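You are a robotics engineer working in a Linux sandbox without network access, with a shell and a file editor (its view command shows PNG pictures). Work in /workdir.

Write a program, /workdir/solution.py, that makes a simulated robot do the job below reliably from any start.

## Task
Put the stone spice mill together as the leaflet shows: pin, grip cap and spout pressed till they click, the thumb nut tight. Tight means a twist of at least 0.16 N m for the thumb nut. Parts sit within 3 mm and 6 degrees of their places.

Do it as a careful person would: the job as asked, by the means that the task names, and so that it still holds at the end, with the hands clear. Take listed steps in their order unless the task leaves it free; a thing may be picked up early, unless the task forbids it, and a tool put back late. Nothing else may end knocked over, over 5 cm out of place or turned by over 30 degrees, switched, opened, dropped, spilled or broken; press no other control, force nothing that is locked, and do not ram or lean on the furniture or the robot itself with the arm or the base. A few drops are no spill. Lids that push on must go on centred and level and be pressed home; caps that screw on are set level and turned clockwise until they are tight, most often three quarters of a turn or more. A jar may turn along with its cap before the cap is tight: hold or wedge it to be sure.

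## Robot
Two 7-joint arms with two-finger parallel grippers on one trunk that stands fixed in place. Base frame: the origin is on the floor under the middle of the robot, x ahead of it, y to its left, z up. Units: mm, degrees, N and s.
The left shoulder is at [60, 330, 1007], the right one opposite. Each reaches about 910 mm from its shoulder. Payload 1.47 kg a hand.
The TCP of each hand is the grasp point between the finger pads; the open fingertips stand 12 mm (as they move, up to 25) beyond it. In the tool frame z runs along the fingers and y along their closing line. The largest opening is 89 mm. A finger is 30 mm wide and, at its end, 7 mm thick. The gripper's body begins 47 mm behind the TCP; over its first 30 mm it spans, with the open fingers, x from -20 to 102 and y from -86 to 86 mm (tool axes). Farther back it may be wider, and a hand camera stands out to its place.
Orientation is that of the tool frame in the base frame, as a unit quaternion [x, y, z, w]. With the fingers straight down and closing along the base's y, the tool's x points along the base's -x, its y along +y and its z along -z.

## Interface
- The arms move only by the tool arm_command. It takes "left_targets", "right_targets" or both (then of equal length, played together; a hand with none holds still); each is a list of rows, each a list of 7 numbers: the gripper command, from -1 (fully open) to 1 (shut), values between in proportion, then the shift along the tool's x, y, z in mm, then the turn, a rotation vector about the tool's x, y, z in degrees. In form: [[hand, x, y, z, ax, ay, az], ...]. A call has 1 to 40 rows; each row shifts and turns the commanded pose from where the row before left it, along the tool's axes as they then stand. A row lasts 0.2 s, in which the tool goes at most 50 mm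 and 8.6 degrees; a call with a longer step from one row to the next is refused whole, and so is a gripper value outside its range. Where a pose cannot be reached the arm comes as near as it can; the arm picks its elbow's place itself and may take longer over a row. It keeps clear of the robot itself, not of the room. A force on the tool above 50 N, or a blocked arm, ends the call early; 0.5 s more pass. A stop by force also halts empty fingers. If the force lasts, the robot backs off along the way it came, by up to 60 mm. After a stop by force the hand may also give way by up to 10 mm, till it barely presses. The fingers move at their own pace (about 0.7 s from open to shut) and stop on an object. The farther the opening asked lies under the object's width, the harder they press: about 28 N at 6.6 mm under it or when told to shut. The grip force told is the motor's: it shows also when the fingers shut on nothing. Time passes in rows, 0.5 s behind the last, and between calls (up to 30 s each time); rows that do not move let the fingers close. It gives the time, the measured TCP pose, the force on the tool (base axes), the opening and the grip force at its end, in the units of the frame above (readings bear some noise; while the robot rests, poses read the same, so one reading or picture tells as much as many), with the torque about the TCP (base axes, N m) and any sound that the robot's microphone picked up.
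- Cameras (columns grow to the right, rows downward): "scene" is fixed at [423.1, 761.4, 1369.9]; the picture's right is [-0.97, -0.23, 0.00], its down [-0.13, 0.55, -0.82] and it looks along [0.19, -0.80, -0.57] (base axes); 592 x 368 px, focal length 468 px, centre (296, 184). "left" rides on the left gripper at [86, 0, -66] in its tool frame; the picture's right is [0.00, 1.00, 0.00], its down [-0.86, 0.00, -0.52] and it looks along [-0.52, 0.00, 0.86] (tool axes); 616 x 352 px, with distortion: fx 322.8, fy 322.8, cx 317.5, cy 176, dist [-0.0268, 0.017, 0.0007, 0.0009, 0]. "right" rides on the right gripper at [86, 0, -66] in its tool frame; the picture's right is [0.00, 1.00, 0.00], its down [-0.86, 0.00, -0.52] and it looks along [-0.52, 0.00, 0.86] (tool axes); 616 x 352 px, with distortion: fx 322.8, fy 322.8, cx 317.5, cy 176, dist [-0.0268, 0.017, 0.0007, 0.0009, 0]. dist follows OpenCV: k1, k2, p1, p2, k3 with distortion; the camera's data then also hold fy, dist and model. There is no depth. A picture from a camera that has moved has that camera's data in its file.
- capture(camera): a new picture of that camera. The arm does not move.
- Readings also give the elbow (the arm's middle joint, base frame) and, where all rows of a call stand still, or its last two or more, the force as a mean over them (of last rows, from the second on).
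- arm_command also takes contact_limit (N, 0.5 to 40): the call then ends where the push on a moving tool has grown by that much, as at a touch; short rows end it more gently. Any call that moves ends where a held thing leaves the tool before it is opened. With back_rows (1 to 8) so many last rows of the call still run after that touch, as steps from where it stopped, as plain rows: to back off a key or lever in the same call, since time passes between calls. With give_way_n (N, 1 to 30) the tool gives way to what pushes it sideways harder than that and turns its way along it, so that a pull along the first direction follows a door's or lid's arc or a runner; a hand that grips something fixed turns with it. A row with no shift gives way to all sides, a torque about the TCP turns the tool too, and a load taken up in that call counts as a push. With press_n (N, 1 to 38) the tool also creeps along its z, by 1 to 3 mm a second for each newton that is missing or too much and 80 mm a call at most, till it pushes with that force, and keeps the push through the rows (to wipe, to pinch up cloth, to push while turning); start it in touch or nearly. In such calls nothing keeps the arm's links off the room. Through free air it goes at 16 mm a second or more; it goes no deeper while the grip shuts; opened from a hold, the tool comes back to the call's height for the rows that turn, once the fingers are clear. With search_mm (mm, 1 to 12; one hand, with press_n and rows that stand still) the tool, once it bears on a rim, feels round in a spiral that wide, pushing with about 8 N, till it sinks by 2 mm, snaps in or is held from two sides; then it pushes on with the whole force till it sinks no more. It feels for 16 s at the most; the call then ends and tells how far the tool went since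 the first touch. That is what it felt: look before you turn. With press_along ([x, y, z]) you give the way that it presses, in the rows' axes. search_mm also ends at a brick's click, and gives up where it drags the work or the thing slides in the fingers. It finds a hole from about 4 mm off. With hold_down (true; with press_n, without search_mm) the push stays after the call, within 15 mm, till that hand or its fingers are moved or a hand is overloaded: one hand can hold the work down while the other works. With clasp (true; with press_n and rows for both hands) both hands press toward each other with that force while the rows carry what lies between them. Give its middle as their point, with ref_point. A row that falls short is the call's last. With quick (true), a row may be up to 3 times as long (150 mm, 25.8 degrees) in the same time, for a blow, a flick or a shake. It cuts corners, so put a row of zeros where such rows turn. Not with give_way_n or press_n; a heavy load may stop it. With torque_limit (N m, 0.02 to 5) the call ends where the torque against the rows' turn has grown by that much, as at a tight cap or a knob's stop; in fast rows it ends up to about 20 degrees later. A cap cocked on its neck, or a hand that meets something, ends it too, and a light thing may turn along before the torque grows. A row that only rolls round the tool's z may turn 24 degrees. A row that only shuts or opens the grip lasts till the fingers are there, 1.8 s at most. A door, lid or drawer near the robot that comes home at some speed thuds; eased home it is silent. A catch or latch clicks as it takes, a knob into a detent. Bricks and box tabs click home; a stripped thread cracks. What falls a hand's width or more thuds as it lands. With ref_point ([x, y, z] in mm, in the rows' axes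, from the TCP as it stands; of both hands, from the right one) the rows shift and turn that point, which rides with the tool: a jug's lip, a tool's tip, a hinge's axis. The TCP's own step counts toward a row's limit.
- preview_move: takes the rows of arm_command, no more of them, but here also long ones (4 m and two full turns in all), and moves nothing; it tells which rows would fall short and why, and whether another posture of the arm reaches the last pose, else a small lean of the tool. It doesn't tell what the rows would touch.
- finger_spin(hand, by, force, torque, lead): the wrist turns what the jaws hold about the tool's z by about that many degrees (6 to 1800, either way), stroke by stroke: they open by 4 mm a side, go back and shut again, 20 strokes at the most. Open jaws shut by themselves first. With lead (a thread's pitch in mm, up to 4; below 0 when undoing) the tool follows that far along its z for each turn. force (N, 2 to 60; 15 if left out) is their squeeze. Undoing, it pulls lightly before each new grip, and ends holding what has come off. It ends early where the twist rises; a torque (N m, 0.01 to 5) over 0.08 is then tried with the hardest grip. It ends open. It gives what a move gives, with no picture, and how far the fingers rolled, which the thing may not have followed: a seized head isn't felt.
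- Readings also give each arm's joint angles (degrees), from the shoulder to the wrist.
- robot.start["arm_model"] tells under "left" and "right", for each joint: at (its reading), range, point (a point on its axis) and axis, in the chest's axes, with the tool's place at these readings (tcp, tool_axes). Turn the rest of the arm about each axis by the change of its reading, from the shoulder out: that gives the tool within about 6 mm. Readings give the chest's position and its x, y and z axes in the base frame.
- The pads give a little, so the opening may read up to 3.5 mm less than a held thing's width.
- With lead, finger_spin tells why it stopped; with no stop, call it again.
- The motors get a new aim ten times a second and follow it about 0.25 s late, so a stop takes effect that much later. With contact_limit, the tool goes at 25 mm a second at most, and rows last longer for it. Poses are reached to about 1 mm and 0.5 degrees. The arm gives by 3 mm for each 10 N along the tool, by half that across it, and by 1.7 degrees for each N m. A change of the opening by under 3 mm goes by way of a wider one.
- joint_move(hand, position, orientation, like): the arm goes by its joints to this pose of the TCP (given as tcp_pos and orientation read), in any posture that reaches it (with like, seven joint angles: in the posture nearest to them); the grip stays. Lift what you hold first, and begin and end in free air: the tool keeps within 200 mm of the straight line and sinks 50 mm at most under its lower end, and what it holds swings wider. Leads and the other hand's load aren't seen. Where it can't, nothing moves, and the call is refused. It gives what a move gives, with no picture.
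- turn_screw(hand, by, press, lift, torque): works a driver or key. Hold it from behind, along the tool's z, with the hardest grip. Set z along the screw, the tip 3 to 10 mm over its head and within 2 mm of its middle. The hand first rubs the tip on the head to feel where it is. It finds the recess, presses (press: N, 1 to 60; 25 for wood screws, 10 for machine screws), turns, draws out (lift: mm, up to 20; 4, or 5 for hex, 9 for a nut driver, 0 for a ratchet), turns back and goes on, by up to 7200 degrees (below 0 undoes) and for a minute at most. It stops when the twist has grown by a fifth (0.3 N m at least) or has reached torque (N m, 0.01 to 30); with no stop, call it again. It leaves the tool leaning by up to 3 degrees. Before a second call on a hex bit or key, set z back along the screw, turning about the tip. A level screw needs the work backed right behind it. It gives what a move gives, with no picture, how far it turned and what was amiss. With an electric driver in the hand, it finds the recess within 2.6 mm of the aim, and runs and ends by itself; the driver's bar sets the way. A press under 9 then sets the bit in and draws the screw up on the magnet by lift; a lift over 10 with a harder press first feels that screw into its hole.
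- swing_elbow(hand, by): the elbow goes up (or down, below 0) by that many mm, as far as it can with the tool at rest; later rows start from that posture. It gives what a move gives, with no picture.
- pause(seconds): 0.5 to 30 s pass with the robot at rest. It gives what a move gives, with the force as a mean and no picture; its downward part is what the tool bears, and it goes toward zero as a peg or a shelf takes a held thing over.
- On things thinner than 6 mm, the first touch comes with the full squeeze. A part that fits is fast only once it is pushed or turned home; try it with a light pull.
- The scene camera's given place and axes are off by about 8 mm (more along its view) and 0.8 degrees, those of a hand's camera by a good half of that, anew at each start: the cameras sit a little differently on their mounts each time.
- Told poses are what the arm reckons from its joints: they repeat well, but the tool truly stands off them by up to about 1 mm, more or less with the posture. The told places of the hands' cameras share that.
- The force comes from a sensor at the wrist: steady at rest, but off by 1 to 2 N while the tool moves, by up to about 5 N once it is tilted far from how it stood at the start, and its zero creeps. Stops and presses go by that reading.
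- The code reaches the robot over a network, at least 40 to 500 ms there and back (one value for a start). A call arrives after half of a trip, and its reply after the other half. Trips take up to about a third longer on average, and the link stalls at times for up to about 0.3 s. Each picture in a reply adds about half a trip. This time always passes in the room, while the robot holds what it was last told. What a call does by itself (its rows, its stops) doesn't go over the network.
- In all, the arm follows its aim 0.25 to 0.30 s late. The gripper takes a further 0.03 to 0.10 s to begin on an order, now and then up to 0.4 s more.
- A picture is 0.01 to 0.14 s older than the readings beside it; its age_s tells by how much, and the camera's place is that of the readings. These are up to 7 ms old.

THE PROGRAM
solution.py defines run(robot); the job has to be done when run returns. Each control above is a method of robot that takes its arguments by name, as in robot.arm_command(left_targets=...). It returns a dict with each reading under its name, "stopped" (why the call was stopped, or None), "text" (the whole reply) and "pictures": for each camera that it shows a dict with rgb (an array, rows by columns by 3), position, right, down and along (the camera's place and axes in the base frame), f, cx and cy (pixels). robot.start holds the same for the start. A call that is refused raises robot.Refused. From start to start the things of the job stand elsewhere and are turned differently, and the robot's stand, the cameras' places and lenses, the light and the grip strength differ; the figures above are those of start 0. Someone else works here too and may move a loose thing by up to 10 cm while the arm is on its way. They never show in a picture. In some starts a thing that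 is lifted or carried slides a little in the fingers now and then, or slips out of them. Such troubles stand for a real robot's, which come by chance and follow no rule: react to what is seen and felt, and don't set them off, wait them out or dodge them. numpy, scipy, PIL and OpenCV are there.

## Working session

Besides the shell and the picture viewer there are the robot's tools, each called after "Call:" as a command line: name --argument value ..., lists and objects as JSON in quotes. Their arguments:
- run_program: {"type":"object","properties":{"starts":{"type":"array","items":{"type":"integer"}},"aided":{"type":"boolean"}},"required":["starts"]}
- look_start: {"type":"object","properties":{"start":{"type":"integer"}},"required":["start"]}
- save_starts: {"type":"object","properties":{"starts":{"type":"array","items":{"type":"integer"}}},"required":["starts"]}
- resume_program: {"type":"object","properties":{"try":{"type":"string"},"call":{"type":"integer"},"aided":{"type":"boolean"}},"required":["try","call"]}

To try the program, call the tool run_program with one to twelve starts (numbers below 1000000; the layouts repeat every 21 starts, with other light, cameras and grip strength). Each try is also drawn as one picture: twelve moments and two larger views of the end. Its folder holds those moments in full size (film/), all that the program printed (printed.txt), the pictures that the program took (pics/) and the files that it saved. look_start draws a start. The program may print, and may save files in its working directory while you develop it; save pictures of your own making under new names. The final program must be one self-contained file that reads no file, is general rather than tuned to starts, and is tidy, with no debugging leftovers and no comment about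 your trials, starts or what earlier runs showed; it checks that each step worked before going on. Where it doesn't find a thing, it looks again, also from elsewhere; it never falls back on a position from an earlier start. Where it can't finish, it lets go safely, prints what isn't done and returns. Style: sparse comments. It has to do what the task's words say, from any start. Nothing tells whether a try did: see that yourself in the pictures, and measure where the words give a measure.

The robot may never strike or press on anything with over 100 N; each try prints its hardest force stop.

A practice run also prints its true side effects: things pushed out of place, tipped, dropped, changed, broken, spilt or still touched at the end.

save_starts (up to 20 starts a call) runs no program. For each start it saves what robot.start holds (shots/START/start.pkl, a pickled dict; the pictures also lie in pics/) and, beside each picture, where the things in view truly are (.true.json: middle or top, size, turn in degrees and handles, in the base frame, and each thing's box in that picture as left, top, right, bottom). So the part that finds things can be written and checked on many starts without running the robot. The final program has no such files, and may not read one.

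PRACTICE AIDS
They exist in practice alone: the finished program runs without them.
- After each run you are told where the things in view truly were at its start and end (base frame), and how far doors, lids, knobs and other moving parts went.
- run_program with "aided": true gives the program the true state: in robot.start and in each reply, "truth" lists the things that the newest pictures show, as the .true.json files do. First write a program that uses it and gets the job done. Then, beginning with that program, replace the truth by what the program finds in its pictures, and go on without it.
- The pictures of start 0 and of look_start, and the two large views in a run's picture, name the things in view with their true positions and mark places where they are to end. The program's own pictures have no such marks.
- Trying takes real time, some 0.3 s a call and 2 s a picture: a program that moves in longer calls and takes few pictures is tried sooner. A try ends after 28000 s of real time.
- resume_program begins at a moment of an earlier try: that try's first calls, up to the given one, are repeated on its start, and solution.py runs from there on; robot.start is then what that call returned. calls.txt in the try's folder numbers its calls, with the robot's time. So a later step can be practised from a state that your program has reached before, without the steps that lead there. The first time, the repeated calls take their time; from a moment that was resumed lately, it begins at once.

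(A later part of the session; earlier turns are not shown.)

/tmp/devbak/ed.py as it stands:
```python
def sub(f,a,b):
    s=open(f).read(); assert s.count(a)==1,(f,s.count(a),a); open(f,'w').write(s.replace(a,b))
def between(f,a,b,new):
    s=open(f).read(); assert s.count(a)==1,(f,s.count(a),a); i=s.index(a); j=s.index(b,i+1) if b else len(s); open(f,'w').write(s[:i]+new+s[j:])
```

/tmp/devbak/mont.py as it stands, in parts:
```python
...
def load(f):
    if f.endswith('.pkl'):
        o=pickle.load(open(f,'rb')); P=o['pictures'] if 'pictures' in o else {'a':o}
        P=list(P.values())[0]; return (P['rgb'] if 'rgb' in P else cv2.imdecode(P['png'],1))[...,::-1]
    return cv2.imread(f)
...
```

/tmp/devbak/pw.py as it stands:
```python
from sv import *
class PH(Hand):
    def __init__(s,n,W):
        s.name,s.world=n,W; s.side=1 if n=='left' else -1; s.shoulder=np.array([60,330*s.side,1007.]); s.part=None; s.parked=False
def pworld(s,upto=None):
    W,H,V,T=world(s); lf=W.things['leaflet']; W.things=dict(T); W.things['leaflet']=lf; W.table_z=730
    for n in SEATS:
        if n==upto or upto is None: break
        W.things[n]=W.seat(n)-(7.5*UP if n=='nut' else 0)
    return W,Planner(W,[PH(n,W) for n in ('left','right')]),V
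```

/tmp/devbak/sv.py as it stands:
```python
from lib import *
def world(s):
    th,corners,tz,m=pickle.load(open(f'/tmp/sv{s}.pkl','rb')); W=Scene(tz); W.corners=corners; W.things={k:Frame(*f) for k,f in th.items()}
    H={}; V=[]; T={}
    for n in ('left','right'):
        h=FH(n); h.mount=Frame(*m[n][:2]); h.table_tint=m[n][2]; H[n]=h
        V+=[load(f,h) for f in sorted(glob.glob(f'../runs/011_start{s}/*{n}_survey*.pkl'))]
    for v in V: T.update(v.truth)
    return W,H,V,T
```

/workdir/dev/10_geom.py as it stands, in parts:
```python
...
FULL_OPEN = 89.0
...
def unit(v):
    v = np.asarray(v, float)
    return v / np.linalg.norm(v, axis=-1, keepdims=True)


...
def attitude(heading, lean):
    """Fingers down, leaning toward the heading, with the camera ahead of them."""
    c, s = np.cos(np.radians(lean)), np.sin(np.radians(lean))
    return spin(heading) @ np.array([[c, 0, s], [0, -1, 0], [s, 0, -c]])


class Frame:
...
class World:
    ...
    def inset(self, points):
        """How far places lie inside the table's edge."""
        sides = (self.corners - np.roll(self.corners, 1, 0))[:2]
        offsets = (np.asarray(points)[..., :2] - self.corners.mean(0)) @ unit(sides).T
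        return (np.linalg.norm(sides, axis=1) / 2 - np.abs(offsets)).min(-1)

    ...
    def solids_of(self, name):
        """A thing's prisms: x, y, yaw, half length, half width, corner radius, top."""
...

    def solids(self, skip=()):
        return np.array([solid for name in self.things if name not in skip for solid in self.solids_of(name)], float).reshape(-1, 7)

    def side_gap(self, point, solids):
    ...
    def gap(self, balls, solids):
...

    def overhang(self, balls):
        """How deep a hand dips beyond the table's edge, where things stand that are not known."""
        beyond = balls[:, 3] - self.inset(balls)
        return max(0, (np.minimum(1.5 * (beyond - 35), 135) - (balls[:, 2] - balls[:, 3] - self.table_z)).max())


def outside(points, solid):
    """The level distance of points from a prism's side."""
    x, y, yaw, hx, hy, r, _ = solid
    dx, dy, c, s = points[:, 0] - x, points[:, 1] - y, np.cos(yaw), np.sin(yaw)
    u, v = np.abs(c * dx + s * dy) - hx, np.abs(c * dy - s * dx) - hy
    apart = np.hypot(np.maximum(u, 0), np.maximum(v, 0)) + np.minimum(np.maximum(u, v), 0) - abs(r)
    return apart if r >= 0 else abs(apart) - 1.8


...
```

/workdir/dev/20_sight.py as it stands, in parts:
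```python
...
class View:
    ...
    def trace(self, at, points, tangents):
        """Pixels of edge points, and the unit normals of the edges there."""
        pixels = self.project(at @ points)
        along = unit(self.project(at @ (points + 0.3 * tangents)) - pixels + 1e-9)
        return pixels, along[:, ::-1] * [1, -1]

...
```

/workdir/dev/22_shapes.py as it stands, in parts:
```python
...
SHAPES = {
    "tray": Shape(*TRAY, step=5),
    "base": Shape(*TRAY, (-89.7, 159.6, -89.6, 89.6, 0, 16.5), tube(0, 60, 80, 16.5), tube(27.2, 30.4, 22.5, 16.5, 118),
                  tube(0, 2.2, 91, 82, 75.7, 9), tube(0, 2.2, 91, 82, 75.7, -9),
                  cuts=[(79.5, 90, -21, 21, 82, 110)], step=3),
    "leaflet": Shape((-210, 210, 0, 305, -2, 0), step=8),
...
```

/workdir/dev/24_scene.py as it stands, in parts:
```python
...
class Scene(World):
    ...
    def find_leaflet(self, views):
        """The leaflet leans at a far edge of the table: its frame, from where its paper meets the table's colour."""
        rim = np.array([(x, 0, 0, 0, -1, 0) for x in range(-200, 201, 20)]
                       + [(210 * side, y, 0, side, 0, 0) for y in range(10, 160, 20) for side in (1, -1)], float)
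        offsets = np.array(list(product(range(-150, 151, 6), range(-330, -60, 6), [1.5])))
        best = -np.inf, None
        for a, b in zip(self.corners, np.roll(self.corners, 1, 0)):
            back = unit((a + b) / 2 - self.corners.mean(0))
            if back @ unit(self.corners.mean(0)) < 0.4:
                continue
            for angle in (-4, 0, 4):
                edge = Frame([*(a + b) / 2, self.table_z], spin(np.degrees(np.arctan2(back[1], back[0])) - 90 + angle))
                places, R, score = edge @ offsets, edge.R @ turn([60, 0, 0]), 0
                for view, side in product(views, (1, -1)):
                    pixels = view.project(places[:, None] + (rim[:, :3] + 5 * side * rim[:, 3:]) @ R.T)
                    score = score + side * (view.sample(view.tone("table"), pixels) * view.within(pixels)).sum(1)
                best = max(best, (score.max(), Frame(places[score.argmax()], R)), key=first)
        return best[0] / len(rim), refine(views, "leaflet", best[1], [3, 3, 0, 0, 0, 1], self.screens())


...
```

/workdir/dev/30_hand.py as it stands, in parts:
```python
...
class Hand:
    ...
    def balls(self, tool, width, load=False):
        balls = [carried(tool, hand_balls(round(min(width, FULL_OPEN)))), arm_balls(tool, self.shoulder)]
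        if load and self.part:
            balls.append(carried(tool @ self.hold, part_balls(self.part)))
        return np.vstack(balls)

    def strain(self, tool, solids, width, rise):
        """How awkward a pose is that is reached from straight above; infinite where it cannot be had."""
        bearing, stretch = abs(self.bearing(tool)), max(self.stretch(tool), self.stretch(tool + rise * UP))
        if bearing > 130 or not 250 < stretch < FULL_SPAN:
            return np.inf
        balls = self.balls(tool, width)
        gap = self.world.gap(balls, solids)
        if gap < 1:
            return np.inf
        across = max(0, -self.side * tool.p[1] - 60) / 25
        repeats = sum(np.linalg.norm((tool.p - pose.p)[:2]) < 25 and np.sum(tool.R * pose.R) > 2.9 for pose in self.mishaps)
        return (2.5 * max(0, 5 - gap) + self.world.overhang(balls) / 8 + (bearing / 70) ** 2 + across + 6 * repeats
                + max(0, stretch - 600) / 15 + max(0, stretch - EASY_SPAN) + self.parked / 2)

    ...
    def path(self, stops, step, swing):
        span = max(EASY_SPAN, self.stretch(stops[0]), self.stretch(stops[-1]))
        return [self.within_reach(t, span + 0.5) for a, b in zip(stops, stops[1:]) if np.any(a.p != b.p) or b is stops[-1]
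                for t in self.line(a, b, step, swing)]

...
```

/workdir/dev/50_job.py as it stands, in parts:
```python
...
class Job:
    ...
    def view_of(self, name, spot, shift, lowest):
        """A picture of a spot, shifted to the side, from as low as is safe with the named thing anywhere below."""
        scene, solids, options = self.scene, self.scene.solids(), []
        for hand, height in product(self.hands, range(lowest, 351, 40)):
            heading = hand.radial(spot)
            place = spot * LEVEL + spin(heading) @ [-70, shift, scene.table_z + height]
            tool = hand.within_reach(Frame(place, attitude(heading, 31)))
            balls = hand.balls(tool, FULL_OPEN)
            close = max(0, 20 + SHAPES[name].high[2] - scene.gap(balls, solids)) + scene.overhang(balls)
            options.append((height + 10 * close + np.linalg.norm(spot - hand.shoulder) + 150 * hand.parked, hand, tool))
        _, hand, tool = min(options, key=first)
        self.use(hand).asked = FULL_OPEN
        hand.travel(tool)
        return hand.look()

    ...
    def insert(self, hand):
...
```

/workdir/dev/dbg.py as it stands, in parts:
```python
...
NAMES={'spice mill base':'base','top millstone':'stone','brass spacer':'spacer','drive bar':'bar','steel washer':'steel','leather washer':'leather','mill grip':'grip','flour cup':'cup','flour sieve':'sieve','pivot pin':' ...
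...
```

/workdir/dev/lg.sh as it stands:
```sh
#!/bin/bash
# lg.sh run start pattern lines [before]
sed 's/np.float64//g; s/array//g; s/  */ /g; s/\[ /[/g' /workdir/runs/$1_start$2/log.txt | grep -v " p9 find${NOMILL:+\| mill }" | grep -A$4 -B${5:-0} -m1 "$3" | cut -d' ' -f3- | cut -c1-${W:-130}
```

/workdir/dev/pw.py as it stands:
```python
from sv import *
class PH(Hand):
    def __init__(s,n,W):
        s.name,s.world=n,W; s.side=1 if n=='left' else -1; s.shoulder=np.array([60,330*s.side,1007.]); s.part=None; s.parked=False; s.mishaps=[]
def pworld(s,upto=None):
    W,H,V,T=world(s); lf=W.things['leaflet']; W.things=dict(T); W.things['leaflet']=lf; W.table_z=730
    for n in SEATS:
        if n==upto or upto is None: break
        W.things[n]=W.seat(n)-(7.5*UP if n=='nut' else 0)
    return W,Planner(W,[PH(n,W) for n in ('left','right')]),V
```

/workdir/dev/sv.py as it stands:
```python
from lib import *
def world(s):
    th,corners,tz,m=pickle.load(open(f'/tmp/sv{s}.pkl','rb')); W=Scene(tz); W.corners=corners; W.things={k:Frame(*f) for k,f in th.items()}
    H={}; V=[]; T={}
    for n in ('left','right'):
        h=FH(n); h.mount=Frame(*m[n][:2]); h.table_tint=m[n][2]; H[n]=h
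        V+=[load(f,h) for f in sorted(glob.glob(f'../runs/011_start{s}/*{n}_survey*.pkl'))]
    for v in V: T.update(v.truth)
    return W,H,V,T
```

Call:
run_program --starts '[44,45,46,47,48,50,51,52,53,54,55,56]' --aided true

```text
start 44: the program ran to its end; ended at 679 s after 231 calls; force stops 0; side effects: none; picture: runs/020_start44/film.png
truly, at the start (base frame, mm): spice mill base middle [696.0, 65.0, 782.0], turned -92.0 degrees; top millstone middle [761.0, 287.0, 778.0], turned -73.0 degrees; brass spacer middle [600.0, 222.0, 738.0], turned 70.0 degrees; drive bar middle [603.0, 296.0, 740.0], turned 2.0 degrees; steel washer middle [721.0, -222.0, 745.0], turned -90.0 degrees; leather washer middle [656.0, -222.0, 745.0], turned -90.0 degrees; mill grip middle [625.0, 358.0, 757.0], turned 128.0 degrees; flour cup middle [569.0, -117.0, 748.0], turned 43.0 degrees; flour sieve middle [683.0, -116.0, 740.0], turned -96.0 degrees; pivot pin middle [791.0, -223.0, 773.0], turned 180.0 degrees; thumb nut middle [768.0, -114.0, 739.0], turned 97.0 degrees; grip cap middle [546.0, 157.0, 739.0], turned -33.0 degrees; flour spout middle [546.0, -10.0, 739.0], turned -20.0 degrees; kulfi stick middle [556.0, 464.0, 798.0], turned -90.0 degrees; kulfi stick middle [556.0, 500.0, 798.0], turned -90.0 degrees; kulfi stick middle [556.0, 536.0, 798.0], turned -90.0 degrees
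truly, at the end (base frame, mm): spice mill base middle [696.0, 65.0, 782.0], turned -92.0 degrees; top millstone middle [697.0, 100.0, 882.0], turned -92.0 degrees; drive bar middle [697.0, 101.0, 860.0], turned 88.0 degrees; steel washer middle [697.0, 100.0, 872.0], turned 66.0 degrees; leather washer middle [653.0, 102.0, 862.0], turned -133.0 degrees; mill grip middle [652.0, 102.0, 892.0], turned 105.0 degrees; flour cup middle [694.0, -19.0, 766.0], turned 109.0 degrees; flour sieve middle [694.0, -20.0, 787.0], turned -38.0 degrees; thumb nut middle [697.0, 100.0, 884.0], turned -22.0 degrees; grip cap middle [653.0, 102.0, 931.0], turned -40.0 degrees; flour spout middle [695.0, 10.0, 821.0], turned -91.0 degrees; kulfi stick middle [556.0, 464.0, 798.0], turned -90.0 degrees; green mould lid middle [665.0, 475.0, 739.0], turned 180.0 degrees
flour cup: the flour cup is not where it should be
The mill is assembled.

start 45: the program ran to its end; ended at 680 s after 232 calls; force stops 0; side effects: none; picture: runs/020_start45/film.png
truly, at the start (base frame, mm): spice mill base middle [715.0, 66.0, 782.0], turned -129.0 degrees; top millstone middle [891.0, 225.0, 778.0], turned -128.0 degrees; brass spacer middle [679.0, 264.0, 738.0], turned -68.0 degrees; drive bar middle [779.0, 267.0, 740.0], turned -143.0 degrees; steel washer middle [518.0, -138.0, 745.0], turned -134.0 degrees; leather washer middle [471.0, -93.0, 745.0], turned -134.0 degrees; mill grip middle [563.0, 118.0, 757.0], turned 168.0 degrees; flour cup middle [562.0, -57.0, 748.0], turned -103.0 degrees; flour sieve middle [496.0, 80.0, 740.0], turned 120.0 degrees; pivot pin middle [568.0, -187.0, 773.0], turned 136.0 degrees; thumb nut middle [583.0, 177.0,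 739.0], turned -146.0 degrees; grip cap middle [801.0, 360.0, 739.0], turned 145.0 degrees; flour spout middle [681.0, -236.0, 739.0], turned -148.0 degrees; parts rest middle [514.0, -135.0, 743.0], turned 136.0 degrees
truly, at the end (base frame, mm): spice mill base middle [715.0, 66.0, 782.0], turned -129.0 degrees; top millstone middle [737.0, 94.0, 882.0], turned -129.0 degrees; drive bar middle [737.0, 94.0, 860.0], turned -129.0 degrees; steel washer middle [737.0, 94.0, 872.0], turned -49.0 degrees; leather washer middle [702.0, 122.0, 862.0], turned -40.0 degrees; mill grip middle [702.0, 121.0, 892.0], turned -177.0 degrees; flour cup middle [661.0, 0.0, 766.0], turned -22.0 degrees; flour sieve middle [661.0, 0.0, 787.0], turned -178.0 degrees; thumb nut middle [737.0, 93.0, 884.0], turned 175.0 degrees; grip cap middle [702.0, 121.0, 931.0], turned 126.0 degrees; flour spout middle [680.0, 23.0, 821.0], turned -128.0 degrees; parts rest middle [514.0, -135.0, 743.0], turned 136.0 degrees
flour sieve: the flour sieve is not where it should be
The mill is assembled.

start 46: the program ran to its end; ended at 764 s after 246 calls; force stops 0; side effects: none; picture: runs/020_start46/film.png
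truly, at the start (base frame, mm): spice mill base middle [734.0, -6.0, 782.0], turned -91.0 degrees; top millstone middle [737.0, 297.0, 778.0], turned 139.0 degrees; brass spacer middle [662.0, 151.0, 738.0], turned 62.0 degrees; drive bar middle [594.0, 346.0, 740.0], turned 180.0 degrees; steel washer middle [669.0, -277.0, 745.0], turned -96.0 degrees; leather washer middle [604.0, -270.0, 745.0], turned -96.0 degrees; mill grip middle [606.0, 131.0, 757.0], turned 53.0 degrees; flour cup middle [547.0, 60.0, 748.0], turned 19.0 degrees; flour sieve middle [566.0, -94.0, 740.0], turned -77.0 degrees; pivot pin middle [739.0, -285.0, 773.0], turned 174.0 degrees; thumb nut middle [523.0, -210.0, 739.0], turned -9.0 degrees; grip cap middle [622.0, 219.0, 739.0], turned 117.0 degrees; flour spout middle [593.0, -182.0, 739.0], turned -11.0 degrees; parts rest middle [664.0, -277.0, 743.0], turned 174.0 degrees; kulfi stick middle [556.0, 414.0, 798.0], turned -90.0 degrees; kulfi stick middle [556.0, 450.0, 798.0], turned -90.0 degrees
truly, at the end (base frame, mm): spice mill base middle [734.0, -5.0, 782.0], turned -90.0 degrees; top millstone middle [734.0, 30.0, 882.0], turned -91.0 degrees; drive bar middle [734.0, 30.0, 860.0], turned 89.0 degrees; steel washer middle [734.0, 30.0, 872.0], turned 70.0 degrees; leather washer middle [690.0, 31.0, 862.0], turned -133.0 degrees; mill grip middle [690.0, 30.0, 892.0], turned 42.0 degrees; flour cup middle [734.0, -88.0, 766.0], turned 49.0 degrees; flour sieve middle [734.0, -88.0, 787.0], turned -33.0 degrees; thumb nut middle [734.0, 30.0, 884.0], turned -77.0 degrees; grip cap middle [690.0, 31.0, 931.0], turned 106.0 degrees; flour spout middle [734.0, -61.0, 821.0], turned -91.0 degrees; kulfi stick middle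 [550.0, 416.0, 797.0], turned -89.0 degrees; kulfi stick middle [556.0, 450.0, 798.0], turned -90.0 degrees; stick holder middle [554.0, 525.0, 744.0], turned -90.0 degrees; green mould lid middle [665.0, 425.0, 739.0], turned 180.0 degrees
The mill is assembled.

start 47: the program ran to its end; ended at 687 s after 255 calls; force stops 0; side effects: none; picture: runs/020_start47/film.png
truly, at the start (base frame, mm): spice mill base middle [714.0, 62.0, 782.0], turned -89.0 degrees; top millstone middle [757.0, 280.0, 778.0], turned -77.0 degrees; brass spacer middle [551.0, 249.0, 738.0], turned -170.0 degrees; drive bar middle [553.0, 137.0, 740.0], turned -45.0 degrees; steel washer middle [743.0, -217.0, 745.0], turned -89.0 degrees; leather washer middle [678.0, -219.0, 745.0], turned -89.0 degrees; mill grip middle [606.0, 291.0, 757.0], turned 33.0 degrees; flour cup middle [786.0, -128.0, 748.0], turned -123.0 degrees; flour sieve middle [680.0, -121.0, 740.0], turned 53.0 degrees; pivot pin middle [813.0, -215.0, 773.0], turned -179.0 degrees; thumb nut middle [544.0, 1.0, 739.0], turned -26.0 degrees; grip cap middle [537.0, 304.0, 739.0], turned -24.0 degrees; flour spout middle [547.0, -75.0, 739.0], turned -12.0 degrees
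truly, at the end (base frame, mm): spice mill base middle [714.0, 62.0, 782.0], turned -89.0 degrees; top millstone middle [714.0, 97.0, 882.0], turned -89.0 degrees; drive bar middle [714.0, 97.0, 860.0], turned -89.0 degrees; steel washer middle [713.0, 97.0, 872.0], turned 69.0 degrees; leather washer middle [670.0, 97.0, 862.0], turned -129.0 degrees; mill grip middle [670.0, 97.0, 892.0], turned 14.0 degrees; flour cup middle [716.0, -22.0, 766.0], turned -60.0 degrees; flour sieve middle [716.0, -22.0, 787.0], turned 136.0 degrees; thumb nut middle [713.0, 97.0, 884.0], turned -77.0 degrees; grip cap middle [670.0, 97.0, 931.0], turned -43.0 degrees; flour spout middle [716.0, 7.0, 821.0], turned -89.0 degrees; kulfi stick middle [556.0, 464.0, 798.0], turned -90.0 degrees; stick holder middle [554.0, 575.0, 744.0], turned -90.0 degrees; green mould lid middle [665.0, 475.0, 739.0], turned 180.0 degrees
flour sieve: the flour sieve slipped out of the fingers
The mill is assembled.

start 48: the program ran to its end; ended at 671 s after 235 calls; force stops 0; side effects: none; picture: runs/020_start48/film.png
truly, at the start (base frame, mm): spice mill base middle [705.0, 15.0, 782.0], turned -91.0 degrees; top millstone middle [678.0, 308.0, 778.0], turned 99.0 degrees; brass spacer middle [774.0, 176.0, 738.0], turned -178.0 degrees; drive bar middle [674.0, 188.0, 740.0], turned -107.0 degrees; steel washer middle [704.0, -276.0, 745.0], turned -86.0 degrees; leather washer middle [639.0, -281.0, 745.0], turned -86.0 degrees; mill grip middle [525.0, 35.0, 757.0], turned -108.0 degrees; flour cup middle [748.0, -188.0, 748.0], turned 110.0 degrees; flour sieve middle [633.0, -171.0, 740.0], turned 167.0 degrees; pivot pin middle [774.0, -271.0, 773.0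], turned -176.0 degrees; thumb nut middle [559.0, -35.0, 739.0], turned -153.0 degrees; grip cap middle [576.0, 141.0, 739.0], turned -157.0 degrees; flour spout middle [551.0, -204.0, 739.0], turned -89.0 degrees; kulfi stick middle [556.0, 414.0, 798.0], turned -90.0 degrees; kulfi stick middle [556.0, 450.0, 798.0], turned -90.0 degrees; kulfi stick middle [556.0, 486.0, 798.0], turned -90.0 degrees
truly, at the end (base frame, mm): spice mill base middle [705.0, 15.0, 782.0], turned -91.0 degrees; top millstone middle [705.0, 51.0, 882.0], turned -91.0 degrees; drive bar middle [705.0, 50.0, 860.0], turned -91.0 degrees; steel washer middle [705.0, 50.0, 872.0], turned 67.0 degrees; leather washer middle [660.0, 51.0, 862.0], turned -129.0 degrees; mill grip middle [661.0, 52.0, 892.0], turned -122.0 degrees; flour cup middle [704.0, -68.0, 766.0], turned 170.0 degrees; flour sieve middle [704.0, -68.0, 787.0], turned -133.0 degrees; thumb nut middle [705.0, 50.0, 884.0], turned 144.0 degrees; grip cap middle [661.0, 51.0, 931.0], turned -168.0 degrees; flour spout middle [704.0, -40.0, 821.0], turned -91.0 degrees; green mould lid middle [665.0, 425.0, 739.0], turned 180.0 degrees
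thumb nut: the thumb nut slipped out of the fingers
The mill is assembled.

start 50: the program ran to its end; ended at 934 s after 266 calls; force stops 0; side effects: none; picture: runs/020_start50/film.png
truly, at the start (base frame, mm): spice mill base middle [675.0, 4.0, 782.0], turned 10.0 degrees; top millstone middle [760.0, 235.0, 778.0], turned -70.0 degrees; brass spacer middle [618.0, 285.0, 738.0], turned -66.0 degrees; drive bar middle [595.0, 149.0, 740.0], turned 157.0 degrees; steel washer middle [720.0, -265.0, 745.0], turned -90.0 degrees; leather washer middle [655.0, -265.0, 745.0], turned -90.0 degrees; mill grip middle [631.0, 235.0, 757.0], turned 117.0 degrees; flour cup middle [671.0, -162.0, 748.0], turned -45.0 degrees; flour sieve middle [895.0, -270.0, 740.0], turned -56.0 degrees; pivot pin middle [790.0, -265.0, 773.0], turned 180.0 degrees; thumb nut middle [731.0, -316.0, 739.0], turned 166.0 degrees; grip cap middle [526.0, 232.0, 739.0], turned -87.0 degrees; flour spout middle [538.0, -185.0, 739.0], turned -41.0 degrees; kulfi stick middle [556.0, 414.0, 798.0], turned -90.0 degrees; kulfi stick middle [556.0, 450.0, 798.0], turned -90.0 degrees; kulfi stick middle [556.0, 486.0, 798.0], turned -90.0 degrees
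truly, at the end (base frame, mm): spice mill base middle [675.0, 4.0, 782.0], turned 10.0 degrees; top millstone middle [641.0, -2.0, 882.0], turned 9.0 degrees; drive bar middle [641.0, -2.0, 860.0], turned -171.0 degrees; steel washer middle [640.0, -2.0, 872.0], turned -161.0 degrees; mill grip middle [648.0, -45.0, 892.0], turned 101.0 degrees; flour cup middle [757.0, 18.0, 766.0], turned -22.0 degrees; flour sieve middle [757.0, 17.0, 787.0], turned -55.0 degrees; thumb nut middle [640.0, -2.0, 884.0], turned -148.0 degrees; grip cap middle [647.0, -46.0, 931.0], turned -103.0 degrees; flour spout middle [730.0, 13.0, 821.0], turned 9.0 degrees; green mould lid middle [665.0, 425.0, 739.0], turned 180.0 degrees
flour cup: the flour cup slipped out of the fingers
The mill is assembled.

start 51: the program ran to its end; ended at 644 s after 229 calls; force stops 0; side effects: none; picture: runs/020_start51/film.png
truly, at the start (base frame, mm): spice mill base middle [685.0, 59.0, 782.0], turned -90.0 degrees; top millstone middle [721.0, 295.0, 778.0], turned -67.0 degrees; brass spacer middle [567.0, 210.0, 738.0], turned 11.0 degrees; drive bar middle [607.0, 311.0, 740.0], turned -72.0 degrees; steel washer middle [720.0, -230.0, 745.0], turned -93.0 degrees; leather washer middle [655.0, -226.0, 745.0], turned -93.0 degrees; mill grip middle [534.0, 163.0, 757.0], turned 97.0 degrees; flour cup middle [869.0, -211.0, 748.0], turned -72.0 degrees; flour sieve middle [728.0, -129.0, 740.0], turned -70.0 degrees; pivot pin middle [790.0, -233.0, 773.0], turned 177.0 degrees; thumb nut middle [543.0, -30.0, 739.0], turned -108.0 degrees; grip cap middle [554.0, 293.0, 739.0], turned 10.0 degrees; flour spout middle [552.0, -160.0, 739.0], turned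 100.0 degrees
truly, at the end (base frame, mm): spice mill base middle [685.0, 59.0, 782.0], turned -90.0 degrees; top millstone middle [685.0, 94.0, 882.0], turned -90.0 degrees; drive bar middle [685.0, 94.0, 860.0], turned -89.0 degrees; leather washer middle [640.0, 94.0, 862.0], turned -130.0 degrees; mill grip middle [640.0, 93.0, 892.0], turned 88.0 degrees; flour sieve middle [684.0, -26.0, 787.0], turned 1.0 degrees; thumb nut middle [685.0, 94.0, 884.0], turned 153.0 degrees; grip cap middle [641.0, 94.0, 931.0], turned -14.0 degrees; flour spout middle [685.0, 4.0, 821.0], turned -90.0 degrees; kulfi stick middle [557.0, 467.0, 797.0], turned -90.0 degrees; kulfi stick middle [556.0, 499.0, 798.0], turned -90.0 degrees; kulfi stick middle [556.0, 536.0, 798.0], turned -90.0 degrees; stick holder middle [554.0, 575.0, 744.0], turned -90.0 degrees; green mould lid middle [665.0, 475.0, 739.0], turned 180.0 degrees
drive bar: the drive bar slipped out of the fingers
The mill is assembled.

start 52: the program ran to its end; ended at 789 s after 288 calls; force stops 0; side effects: none; picture: runs/020_start52/film.png
truly, at the start (base frame, mm): spice mill base middle [690.0, 7.0, 782.0], turned -90.0 degrees; top millstone middle [738.0, 234.0, 778.0], turned -63.0 degrees; brass spacer middle [817.0, 36.0, 738.0], turned 120.0 degrees; drive bar middle [558.0, 292.0, 740.0], turned -114.0 degrees; steel washer middle [628.0, -250.0, 745.0], turned -98.0 degrees; leather washer middle [563.0, -241.0, 745.0], turned -98.0 degrees; mill grip middle [599.0, 194.0, 757.0], turned -164.0 degrees; flour cup middle [798.0, -236.0, 748.0], turned 80.0 degrees; flour sieve middle [531.0, -75.0, 740.0], turned 6.0 degrees; pivot pin middle [697.0, -260.0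, 773.0], turned 172.0 degrees; thumb nut middle [808.0, -171.0, 739.0], turned 6.0 degrees; grip cap middle [552.0, 167.0, 739.0], turned -90.0 degrees; flour spout middle [712.0, -164.0, 739.0], turned -53.0 degrees; kulfi stick middle [556.0, 414.0, 798.0], turned -90.0 degrees
truly, at the end (base frame, mm): spice mill base middle [641.0, 13.0, 782.0], turned -77.0 degrees; top millstone middle [632.0, 47.0, 882.0], turned -76.0 degrees; drive bar middle [633.0, 47.0, 860.0], turned -77.0 degrees; steel washer middle [633.0, 47.0, 872.0], turned -165.0 degrees; leather washer middle [590.0, 37.0, 862.0], turned -126.0 degrees; mill grip middle [589.0, 36.0, 892.0], turned -173.0 degrees; flour sieve middle [660.0, -68.0, 787.0], turned 68.0 degrees; thumb nut middle [633.0, 47.0, 884.0], turned -70.0 degrees; grip cap middle [590.0, 37.0, 931.0], turned -106.0 degrees; flour spout middle [653.0, -41.0, 821.0], turned -77.0 degrees; kulfi stick middle [556.0, 414.0, 798.0], turned -90.0 degrees; kulfi stick middle [556.0, 450.0, 798.0], turned -90.0 degrees; stick holder middle [554.0, 525.0, 744.0], turned -90.0 degrees; green mould lid middle [665.0, 425.0, 739.0], turned 180.0 degrees; orange mould lid middle [665.0, 505.0, 739.0], turned 180.0 degrees; parts rest middle [623.0, -250.0, 743.0], turned 172.0 degrees
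brass spacer: the brass spacer is not where it should be
steel washer: the steel washer slipped out of the fingers
The mill is assembled.

start 53: the program ran to its end; ended at 803 s after 259 calls; force stops 0; side effects: none; picture: runs/020_start53/film.png
truly, at the start (base frame, mm): spice mill base middle [702.0, -108.0, 782.0], turned -92.0 degrees; top millstone middle [721.0, 136.0, 778.0], turned -61.0 degrees; brass spacer middle [594.0, 197.0, 738.0], turned 120.0 degrees; drive bar middle [572.0, 107.0, 740.0], turned 131.0 degrees; steel washer middle [737.0, -351.0, 745.0], turned -101.0 degrees; leather washer middle [673.0, -339.0, 745.0], turned -101.0 degrees; mill grip middle [580.0, 41.0, 757.0], turned -85.0 degrees; flour cup middle [543.0, -98.0, 748.0], turned -116.0 degrees; flour sieve middle [561.0, -386.0, 740.0], turned -101.0 degrees; pivot pin middle [806.0, -364.0, 773.0], turned 169.0 degrees; thumb nut middle [704.0, -277.0, 739.0], turned -175.0 degrees; grip cap middle [525.0, 196.0, 739.0], turned 17.0 degrees; flour spout middle [568.0, -295.0, 739.0], turned 9.0 degrees; kulfi stick middle [556.0, 314.0, 798.0], turned -90.0 degrees; kulfi stick middle [556.0, 350.0, 798.0], turned -90.0 degrees; kulfi stick middle [556.0, 386.0, 798.0], turned -90.0 degrees
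truly, at the end (base frame, mm): spice mill base middle [702.0, -108.0, 782.0], turned -92.0 degrees; top millstone middle [703.0, -73.0, 882.0], turned -92.0 degrees; drive bar middle [702.0, -73.0, 860.0], turned 88.0 degrees; steel washer middle [703.0, -73.0, 872.0], turned -143.0 degrees; leather washer middle [659.0, -72.0, 862.0], turned -136.0 degrees; mill grip middle [659.0, -71.0, 892.0], turned -90.0 degrees; flour cup middle [699.0, -193.0, 766.0], turned -140.0 degrees; flour sieve middle [699.0, -193.0, 787.0], turned -27.0 degrees; thumb nut middle [703.0, -73.0, 884.0], turned 149.0 degrees; grip cap middle [659.0, -72.0, 931.0], turned -1.0 degrees; flour spout middle [701.0, -163.0, 821.0], turned -92.0 degrees; kulfi stick middle [556.0, 386.0, 798.0], turned -90.0 degrees; kulfi stick middle [556.0, 422.0, 798.0], turned -90.0 degrees; kulfi stick middle [556.0, 350.0, 798.0], turned -90.0 degrees; kulfi stick middle [556.0, 458.0, 798.0], turned -90.0 degrees; kulfi stick middle [556.0, 314.0, 798.0], turned -90.0 degrees
flour cup: the flour cup is not where it should be
The mill is assembled.

start 54: the program ran to its end; ended at 755 s after 245 calls; force stops 0; side effects: none; picture: runs/020_start54/film.png
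truly, at the start (base frame, mm): spice mill base middle [699.0, 44.0, 782.0], turned -92.0 degrees; top millstone middle [709.0, 260.0, 778.0], turned -87.0 degrees; brass spacer middle [539.0, 148.0, 738.0], turned 146.0 degrees; drive bar middle [527.0, 336.0, 740.0], turned 101.0 degrees; steel washer middle [750.0, -223.0, 745.0], turned -85.0 degrees; leather washer middle [685.0, -228.0, 745.0], turned -85.0 degrees; mill grip middle [601.0, 237.0, 757.0], turned -104.0 degrees; flour cup middle [771.0, -138.0, 748.0], turned -17.0 degrees; flour sieve middle [670.0, -150.0, 740.0], turned -90.0 degrees; pivot pin middle [820.0, -217.0, 773.0], turned -175.0 degrees; thumb nut middle [543.0, 99.0, 739.0], turned -158.0 degrees; grip cap middle [546.0, -25.0, 739.0], turned 66.0 degrees; flour spout middle [587.0, -140.0, 739.0], turned 144.0 degrees; kulfi stick middle [556.0, 464.0, 798.0], turned -90.0 degrees; kulfi stick middle [556.0, 500.0, 798.0], turned -90.0 degrees; kulfi stick middle [556.0, 536.0, 798.0], turned -90.0 degrees
truly, at the end (base frame, mm): spice mill base middle [699.0, 45.0, 782.0], turned -92.0 degrees; top millstone middle [700.0, 80.0, 882.0], turned -92.0 degrees; drive bar middle [700.0, 79.0, 860.0], turned 88.0 degrees; steel washer middle [700.0, 79.0, 872.0], turned 66.0 degrees; leather washer middle [656.0, 81.0, 862.0], turned -133.0 degrees; mill grip middle [655.0, 80.0, 892.0], turned -111.0 degrees; flour cup middle [697.0, -39.0, 766.0], turned 41.0 degrees; flour sieve middle [697.0, -39.0, 787.0], turned -32.0 degrees; thumb nut middle [700.0, 80.0, 884.0], turned 136.0 degrees; grip cap middle [656.0, 81.0, 931.0], turned 75.0 degrees; flour spout middle [698.0, -11.0, 821.0], turned -92.0 degrees; kulfi stick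 middle [556.0, 464.0, 798.0], turned -90.0 degrees; stick holder middle [554.0, 575.0, 744.0], turned -90.0 degrees; green mould lid middle [665.0, 475.0, 739.0], turned 180.0 degrees
brass spacer: the brass spacer is not where it should be
brass spacer: the brass spacer is not where it should be
The mill is assembled.

start 55: the program ran to its end; ended at 718 s after 253 calls; force stops 0; side effects: none; picture: runs/020_start55/film.png
truly, at the start (base frame, mm): spice mill base middle [702.0, 69.0, 782.0], turned 92.0 degrees; top millstone middle [801.0, 361.0, 778.0], turned 76.0 degrees; brass spacer middle [517.0, -75.0, 738.0], turned 123.0 degrees; drive bar middle [667.0, 260.0, 740.0], turned -84.0 degrees; steel washer middle [752.0, -212.0, 745.0], turned -94.0 degrees; leather washer middle [687.0, -208.0, 745.0], turned -94.0 degrees; mill grip middle [768.0, 248.0, 757.0], turned 97.0 degrees; flour cup middle [692.0, -115.0, 748.0], turned -64.0 degrees; flour sieve middle [578.0, -145.0, 740.0], turned -57.0 degrees; pivot pin middle [822.0, -217.0, 773.0], turned 176.0 degrees; thumb nut middle [567.0, 0.0, 739.0], turned -178.0 degrees; grip cap middle [529.0, 50.0, 739.0], turned 63.0 degrees; flour spout middle [597.0, 248.0, 739.0], turned -151.0 degrees; kulfi stick middle [556.0, 464.0, 798.0], turned -90.0 degrees; kulfi stick middle [556.0, 500.0, 798.0], turned -90.0 degrees
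truly, at the end (base frame, mm): spice mill base middle [701.0, 69.0, 782.0], turned 92.0 degrees; top millstone middle [704.0, 34.0, 882.0], turned 92.0 degrees; drive bar middle [703.0, 34.0, 860.0], turned -88.0 degrees; mill grip middle [748.0, 35.0, 892.0], turned 75.0 degrees; flour cup middle [699.0, 153.0, 766.0], turned -145.0 degrees; flour sieve middle [699.0, 152.0, 787.0], turned -83.0 degrees; thumb nut middle [703.0, 34.0, 884.0], turned 107.0 degrees; flour spout middle [700.0, 124.0, 821.0], turned 91.0 degrees; kulfi stick middle [556.0, 464.0, 798.0], turned -90.0 degrees; kulfi stick middle [556.0, 500.0, 798.0], turned -90.0 degrees; kulfi stick middle [556.0, 536.0, 798.0], turned -90.0 degrees; kulfi stick middle [556.0, 572.0, 798.0], turned -90.0 degrees; kulfi stick middle [556.0, 608.0, 798.0], turned -90.0 degrees; stick holder middle [554.0, 575.0, 744.0], turned -90.0 degrees; kulfi stick middle [556.0, 644.0, 798.0], turned -90.0 degrees; stand handle middle [554.0, 687.0, 795.0], turned 180.0 degrees
drive bar: the drive bar is not where it should be
steel washer: the steel washer slipped out of the fingers
The mill is assembled.

start 56: the program ran to its end; ended at 728 s after 223 calls; force stops 0; side effects: none; picture: runs/020_start56/film.png
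truly, at the start (base frame, mm): spice mill base middle [702.0, 21.0, 782.0], turned -84.0 degrees; top millstone middle [764.0, 306.0, 778.0], turned -178.0 degrees; brass spacer middle [775.0, 192.0, 738.0], turned -3.0 degrees; drive bar middle [540.0, -99.0, 740.0], turned -132.0 degrees; steel washer middle [675.0, -273.0, 745.0], turned -93.0 degrees; leather washer middle [610.0, -270.0, 745.0], turned -93.0 degrees; mill grip middle [580.0, 215.0, 757.0], turned 42.0 degrees; flour cup middle [757.0, -167.0, 748.0], turned 33.0 degrees; flour sieve middle [660.0, -164.0, 740.0], turned 100.0 degrees; pivot pin middle [745.0, -276.0, 773.0], turned 177.0 degrees; thumb nut middle [539.0, 43.0, 739.0], turned 151.0 degrees; grip cap middle [645.0, 184.0, 739.0], turned -166.0 degrees; flour spout middle [529.0, -170.0, 739.0], turned 166.0 degrees; parts rest middle [670.0, -273.0, 743.0], turned 177.0 degrees; kulfi stick middle [556.0, 414.0, 798.0], turned -90.0 degrees; kulfi stick middle [556.0, 450.0, 798.0], turned -90.0 degrees
truly, at the end (base frame, mm): spice mill base middle [701.0, 21.0, 782.0], turned -84.0 degrees; top millstone middle [696.0, 56.0, 882.0], turned -84.0 degrees; drive bar middle [697.0, 55.0, 860.0], turned -84.0 degrees; steel washer middle [698.0, 55.0, 872.0], turned -142.0 degrees; leather washer middle [652.0, 51.0, 862.0], turned -129.0 degrees; mill grip middle [652.0, 51.0, 892.0], turned 33.0 degrees; flour cup middle [710.0, -62.0, 766.0], turned 107.0 degrees; flour sieve middle [709.0, -61.0, 787.0], turned 167.0 degrees; thumb nut middle [698.0, 56.0, 884.0], turned 65.0 degrees; grip cap middle [653.0, 51.0, 931.0], turned -160.0 degrees; flour spout middle [707.0, -34.0, 821.0], turned -85.0 degrees; kulfi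 stick middle [556.0, 414.0, 798.0], turned -90.0 degrees; kulfi stick middle [556.0, 450.0, 798.0], turned -90.0 degrees; kulfi stick middle [556.0, 486.0, 798.0], turned -90.0 degrees; kulfi stick middle [556.0, 522.0, 798.0], turned -90.0 degrees; stick holder middle [554.0, 525.0, 744.0], turned -90.0 degrees
The mill is assembled.
```

```bash
cd /workdir/dev; export OMP_NUM_THREADS=1; cat > t36.py <<'EOF'
from pw import *
for s in (46,51):
    last=None
    for f in sorted(glob.glob(f'../runs/020_start{s}/p*.pkl')):
        o=pickle.load(open(f,'rb')); T=[t for t in o['truth'] if t['name']=='kulfi stick']
        if T:
            t=min(T,key=lambda t:t['centre'][1]); c=tuple(t['centre'])
            if c!=last and c[1]<(430 if s==46 else 480): print(s,f[-7:-4],t if last is None else c); last=c
v,W=pic(20,46,14); print(W.corners)
seen={}
for f in sorted(glob.glob('../runs/020_start4[56]/p*.pkl')):
    for t in pickle.load(open(f,'rb'))['truth']:
        if t['name'] not in NAMES: seen.setdefault((f.split('/')[2][-2:],t['name']),(t['centre'],t.get('size'),t['foot_top_z']))
for k,x in seen.items(): print(k,x)
EOF
python3 t36.py; ./lg.sh 020 46 "plan bar" 3; NOMILL=1 ./lg.sh 020 51 "plan bar" 12
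```

```text
46 000 {'name': 'kulfi stick', 'centre': [556.0, 414.0, 798.0], 'size': [6.0, 6.0, 125.0], 'yaw': -90.0, 'tilt': 2, 'foot_top_z': [735.0, 860.0]}
46 023 (550.0, 416.0, 797.0)
51 000 {'name': 'kulfi stick', 'centre': [556.0, 464.0, 798.0], 'size': [6.0, 6.0, 125.0], 'yaw': -90.0, 'tilt': 2, 'foot_top_z': [735.0, 860.0]}
51 025 (557.0, 467.0, 797.0)
[[ 487.14 -326.18]
 [1047.14 -326.18]
 [1047.14  345.82]
 [ 487.14  345.82]]
('45', 'kulfi stick') ([898.0, 465.0, 798.0], [6.0, 6.0, 125.0], [735.0, 860.0])
('45', 'green mould lid') ([983.0, 396.0, 739.0], [48.0, 48.0, 19.0], [730.0, 749.0])
('46', 'kulfi stick') ([556.0, 414.0, 798.0], [6.0, 6.0, 125.0], [735.0, 860.0])
('46', 'green mould lid') ([747.0, 425.0, 739.0], [48.0, 48.0, 19.0], [730.0, 749.0])
('46', 'stick holder') ([554.0, 525.0, 744.0], [260.0, 44.0, 28.0], [730.0, 758.0])
('46', 'orange mould lid') ([747.0, 505.0, 739.0], [48.0, 48.0, 19.0], [730.0, 749.0])
p22 plan bar 13.5 bar (('left', 0, 35, 0), -1) None False
p23 pick bar [0.3 0.4 0. ] -0.9 0.68 true[-0.7 -0.5 -0.1] yaw0.6
p23 shut 15.1 [-1.1 -0.2 -0.3] [0.1 0. 0.3]
p24 held bar [-0. 0. -0.3] 0.62 0.53 true[0.4 0.4 0.3] yaw0.2 xy[0. 0.] 0.64
p20 plan bar 5.7 bar (('left', 1, 7, 270), 20) None False
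p21 pick bar [-0. -0.4 0. ] 0.0 0.72 true[0.2 -0.3 0.5] yaw-0.5
p21 shut 60.1 [0.4 0.2 -0.2] [0.2 0.2 -0.2]
p21 TROUBLE bar the drive bar slipped out of the fingers 
p23 glimpse bar [([603., 308., 739.])]
p25 checked bar 0.74 [602.9 307.4 729.5] 0 true d[0.1 -0.4 0.6] tilt0 wide 23
p25 plan bar 10.9 bar (('left', 0, 35, 180), -61) None False
p26 pick bar [-0.2 -0.5 0. ] 0.0 0.72 true[0.3 0.1 0.5] yaw-0.1
p26 shut 15.1 [-0.2 0.2 -0.1] [0.6 0.1 0. ]
p27 held bar [0. 0.1 -0.6] 0.66 0.6 true[-0. -0.6 0. ] yaw0.4 tilt1 xy[0.1 0.1] 0.66
p27 stone [0.01 0.09] -0.0 0 true[0.2 -0.5 0.1] yaw-0.7
p27 down bar [0.3 -0.3 -0.4] [-0.2 0.5 3. ] False
p28 placed bar [-0. 0. -1.9] 0.79 true[-0.1 -0.2 0.4] yaw0.2
```

View /workdir/start0/pics/000_scene.png

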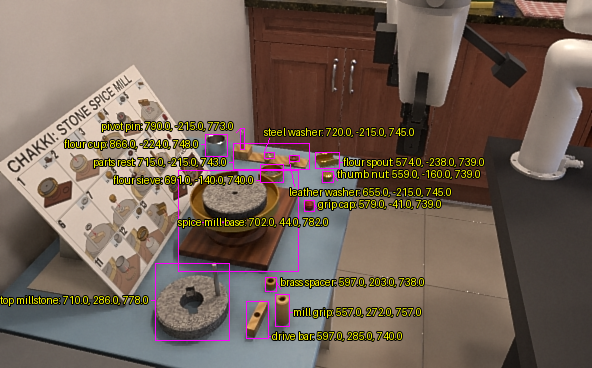

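```bash
cd /workdir/dev; export OMP_NUM_THREADS=1; cat > t36.py <<'EOF'
from pw import *
import re
for s in (46,51):
    print(s,[f[-7:-4] for f in sorted(glob.glob(f'../runs/020_start{s}/p*.pkl'))[:27] if any(t['name']=='kulfi stick' and t['centre'][1]<(430 if s==46 else 480) for t in pickle.load(open(f,'rb'))['truth'])])
for d in sorted(glob.glob('../runs/0[12][09]_start*')):
    r=int(d.split('/')[2][:3]); s=int(d.split('start')[1])
    if r<19: continue
    v,W=pic(r,s,14); S=[t['centre'] for f in sorted(glob.glob(d+'/p00*.pkl')) for t in pickle.load(open(f,'rb'))['truth'] if t['name']=='kulfi stick']
    if not S: print(s,'none',end='; '); continue
    S=np.unique(np.array(S),axis=0); sol=np.array([(*c[:2],0,0,0,3,860) for c in S]); best=(99,)
    H={n[0]:PH(n,W) for n in ('left','right')}
    for l in open(d+'/trace.txt'):
        m=re.match(r'#(\d+) \S+ (\w) n\d+ .*? p\[(.*?)\] hd(\S+) ln(\S+) .* w(\S+) g',l)
        if m:
            t=Frame(np.array(m[3].split(),float),attitude(float(m[4]),float(m[5]))); b=H[m[2]].balls(t,float(m[6])); b=b[b[:,2]-b[:,3]>W.table_z+25]
            best=min(best,(round(W.gap(b,sol),1),m[1],t.p.round().tolist(),m[4],m[5]))
    print(s,round(-W.inset(S).max()),best if best[0]<15 else '',end='; ')
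EOF
python3 t36.py
```

```text
46 ['000', '001', '002', '003', '005', '006', '007', '008', '009', '010', '011', '012', '013', '017', '018', '019', '020', '021', '022', '023', '026']
51 ['000', '001', '002', '003', '004', '005', '006', '007', '008', '009', '010', '011', '012', '013', '014', '015', '016', '017', '018', '019', '020', '021', '022', '023', '024', '025', '026']
22 66 ; 28 67 ; 29 68 ; 31 70 ; 34 69 ; 36 65 ; 37 67 ; 38 67 ; 39 67 ; 40 69 ; 41 67 ; 42 68 ; 44 67 ; 45 68 ; 46 68 (np.float64(-2.3), '67', [591.0, 347.0, 794.0], '0', '35'); 47 71 ; 48 67 ; 50 67 ; 51 66 (np.float64(-0.1), '71', [536.0, 411.0, 858.0], '-2', '31'); 52 68 ; 53 67 ; 54 69 ; 55 67 ; 56 66 ; 
```

```bash
cd /workdir/dev; export OMP_NUM_THREADS=1; cat > /tmp/e.py <<'EOF'
import sys; sys.path.insert(0,'/workdir/dev')
from ed import *
f='/workdir/dev/10_geom.py'
sub(f,'''    def solids(self, skip=()):
        return np.array([solid for name in self.things if name not in skip for solid in self.solids_of(name)], float).reshape(-1, 7)
''','''    def sides(self):
        """The table's edges that face away from the robot: their middles, outward directions and lengths."""
        for a, b in () if self.corners is None else zip(self.corners, np.roll(self.corners, 1, 0)):
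            out = unit((a + b) / 2 - self.corners.mean(0))
            if out @ (a + b) > 0:
                yield (a + b) / 2, out, np.linalg.norm(a - b)

    def solids(self, skip=()):
        """The prisms of the things, and of the room beyond the table, where unknown things may stand."""
        known = [solid for name in self.things if name not in skip for solid in self.solids_of(name)]
        beyond = [(*middle + (margin + 150) * out, np.arctan2(out[1], out[0]), 150, length / 2, 0, self.table_z + height)
                  for middle, out, length in self.sides() for margin, height in ((42, 35), (58, 140))]
        return np.array(known + beyond, float).reshape(-1, 7)
''')
between(f,'''
    def overhang(self''','''

def outside(''','')
f='/workdir/dev/30_hand.py'
sub(f,''' + self.world.overhang(balls) / 8''','')
sub(f,'''        balls = self.balls(tool, width)
        gap = self.world.gap(balls, solids)
''','''        gap = self.world.gap(self.balls(tool, width), solids)
''')
f='/workdir/dev/50_job.py'
sub(f,'''            balls = hand.balls(tool, FULL_OPEN)
            close = max(0, 20 + SHAPES[name].high[2] - scene.gap(balls, solids)) + scene.overhang(balls)
''','''            balls = hand.balls(tool, FULL_OPEN)
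            close = max(0, 20 + SHAPES[name].high[2] - scene.gap(balls, solids))
''')
sub(f,'''            balls = hand.balls(tool, FULL_OPEN)
            close = max(0, 20 + SHAPES[name].high[2] - scene.gap(balls, solids))
''','''            close = max(0, 20 + SHAPES[name].high[2] - scene.gap(hand.balls(tool, FULL_OPEN), solids))
''')
f='/workdir/dev/24_scene.py'
sub(f,'''        for a, b in zip(self.corners, np.roll(self.corners, 1, 0)):
            back = unit((a + b) / 2 - self.corners.mean(0))
            if back''','''        for middle, back, _ in self.sides():
            if back''')
sub(f,'''Frame([*(a + b) / 2, self.table_z]''','''Frame([*middle, self.table_z]''')
EOF
python3 /tmp/e.py; grep -n overhang [0-9]*.py; (timeout 560 python3 t13.py 0 1 2 3 4 5 6 7 8 9 > /tmp/a.txt 2>&1 &) ; timeout 560 python3 t13.py 10 11 12 13 14 15 16 17 18 19 20 > /tmp/b.txt 2>&1; sleep 5; cat /tmp/a.txt /tmp/b.txt | sed 's/ |  */|/g; s/|[| ]*/|/g' | cut -c1-330
```

```text
0: |strokes l L0 110|8s
1: |bar 24 (left, 1, 35, 270) b57 to [ 92. 219.] y-22 THEN |strokes r L18 95|12s
2: |strokes l L0 115|9s
3: |strokes l L18 95|10s
4: |stone 17 (left, 5, 7, 180) b-41 to [  1. -34.] y131 THEN |bar 30 (left, 1, 35, 270) b89 to [114. -83.] y-90 THEN |strokes l L24 80|spout 18 (right, 0, 14, 0) b-26 to [-25.  15.] y131 THEN  (6s)|19s
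5: |strokes l L6 100|8s
6: |strokes l L12 100|10s
7: |stone 36 (left, 0, 28, 105) b-6 SLIDE [-31.  24.] y-6 THEN |strokes l L12 105|13s
10: |sieve 75 (right, 0, 14, 0) b-7 to [  9. -90.] y0 THEN base 63 (left, 8, 14, 435) b3 SLIDE [-85.   0.] y0 THEN  (23s)|strokes l L0 115|31s
11: |strokes r L6 105|9s
12: |strokes l L0 110|9s
13: |stone 32 (left, 4, 49, -15) b60 to [-241.  -18.] y-16 THEN |strokes l L30 130|11s
14: |stone 27 (left, 8, 49, 195) b16 to [-26. -43.] y58 THEN |strokes l L12 105|11s
15: |strokes l L0 110|12s
16: |strokes l L0 110|11s
17: |stone 36 (left, 0, 28, 105) b-3 SLIDE [-31.  23.] y-8 THEN |strokes l L18 90|12s
18: |strokes l L0 110|6s
19: |strokes l L12 105|6s
20: |strokes l L18 95|7s
```

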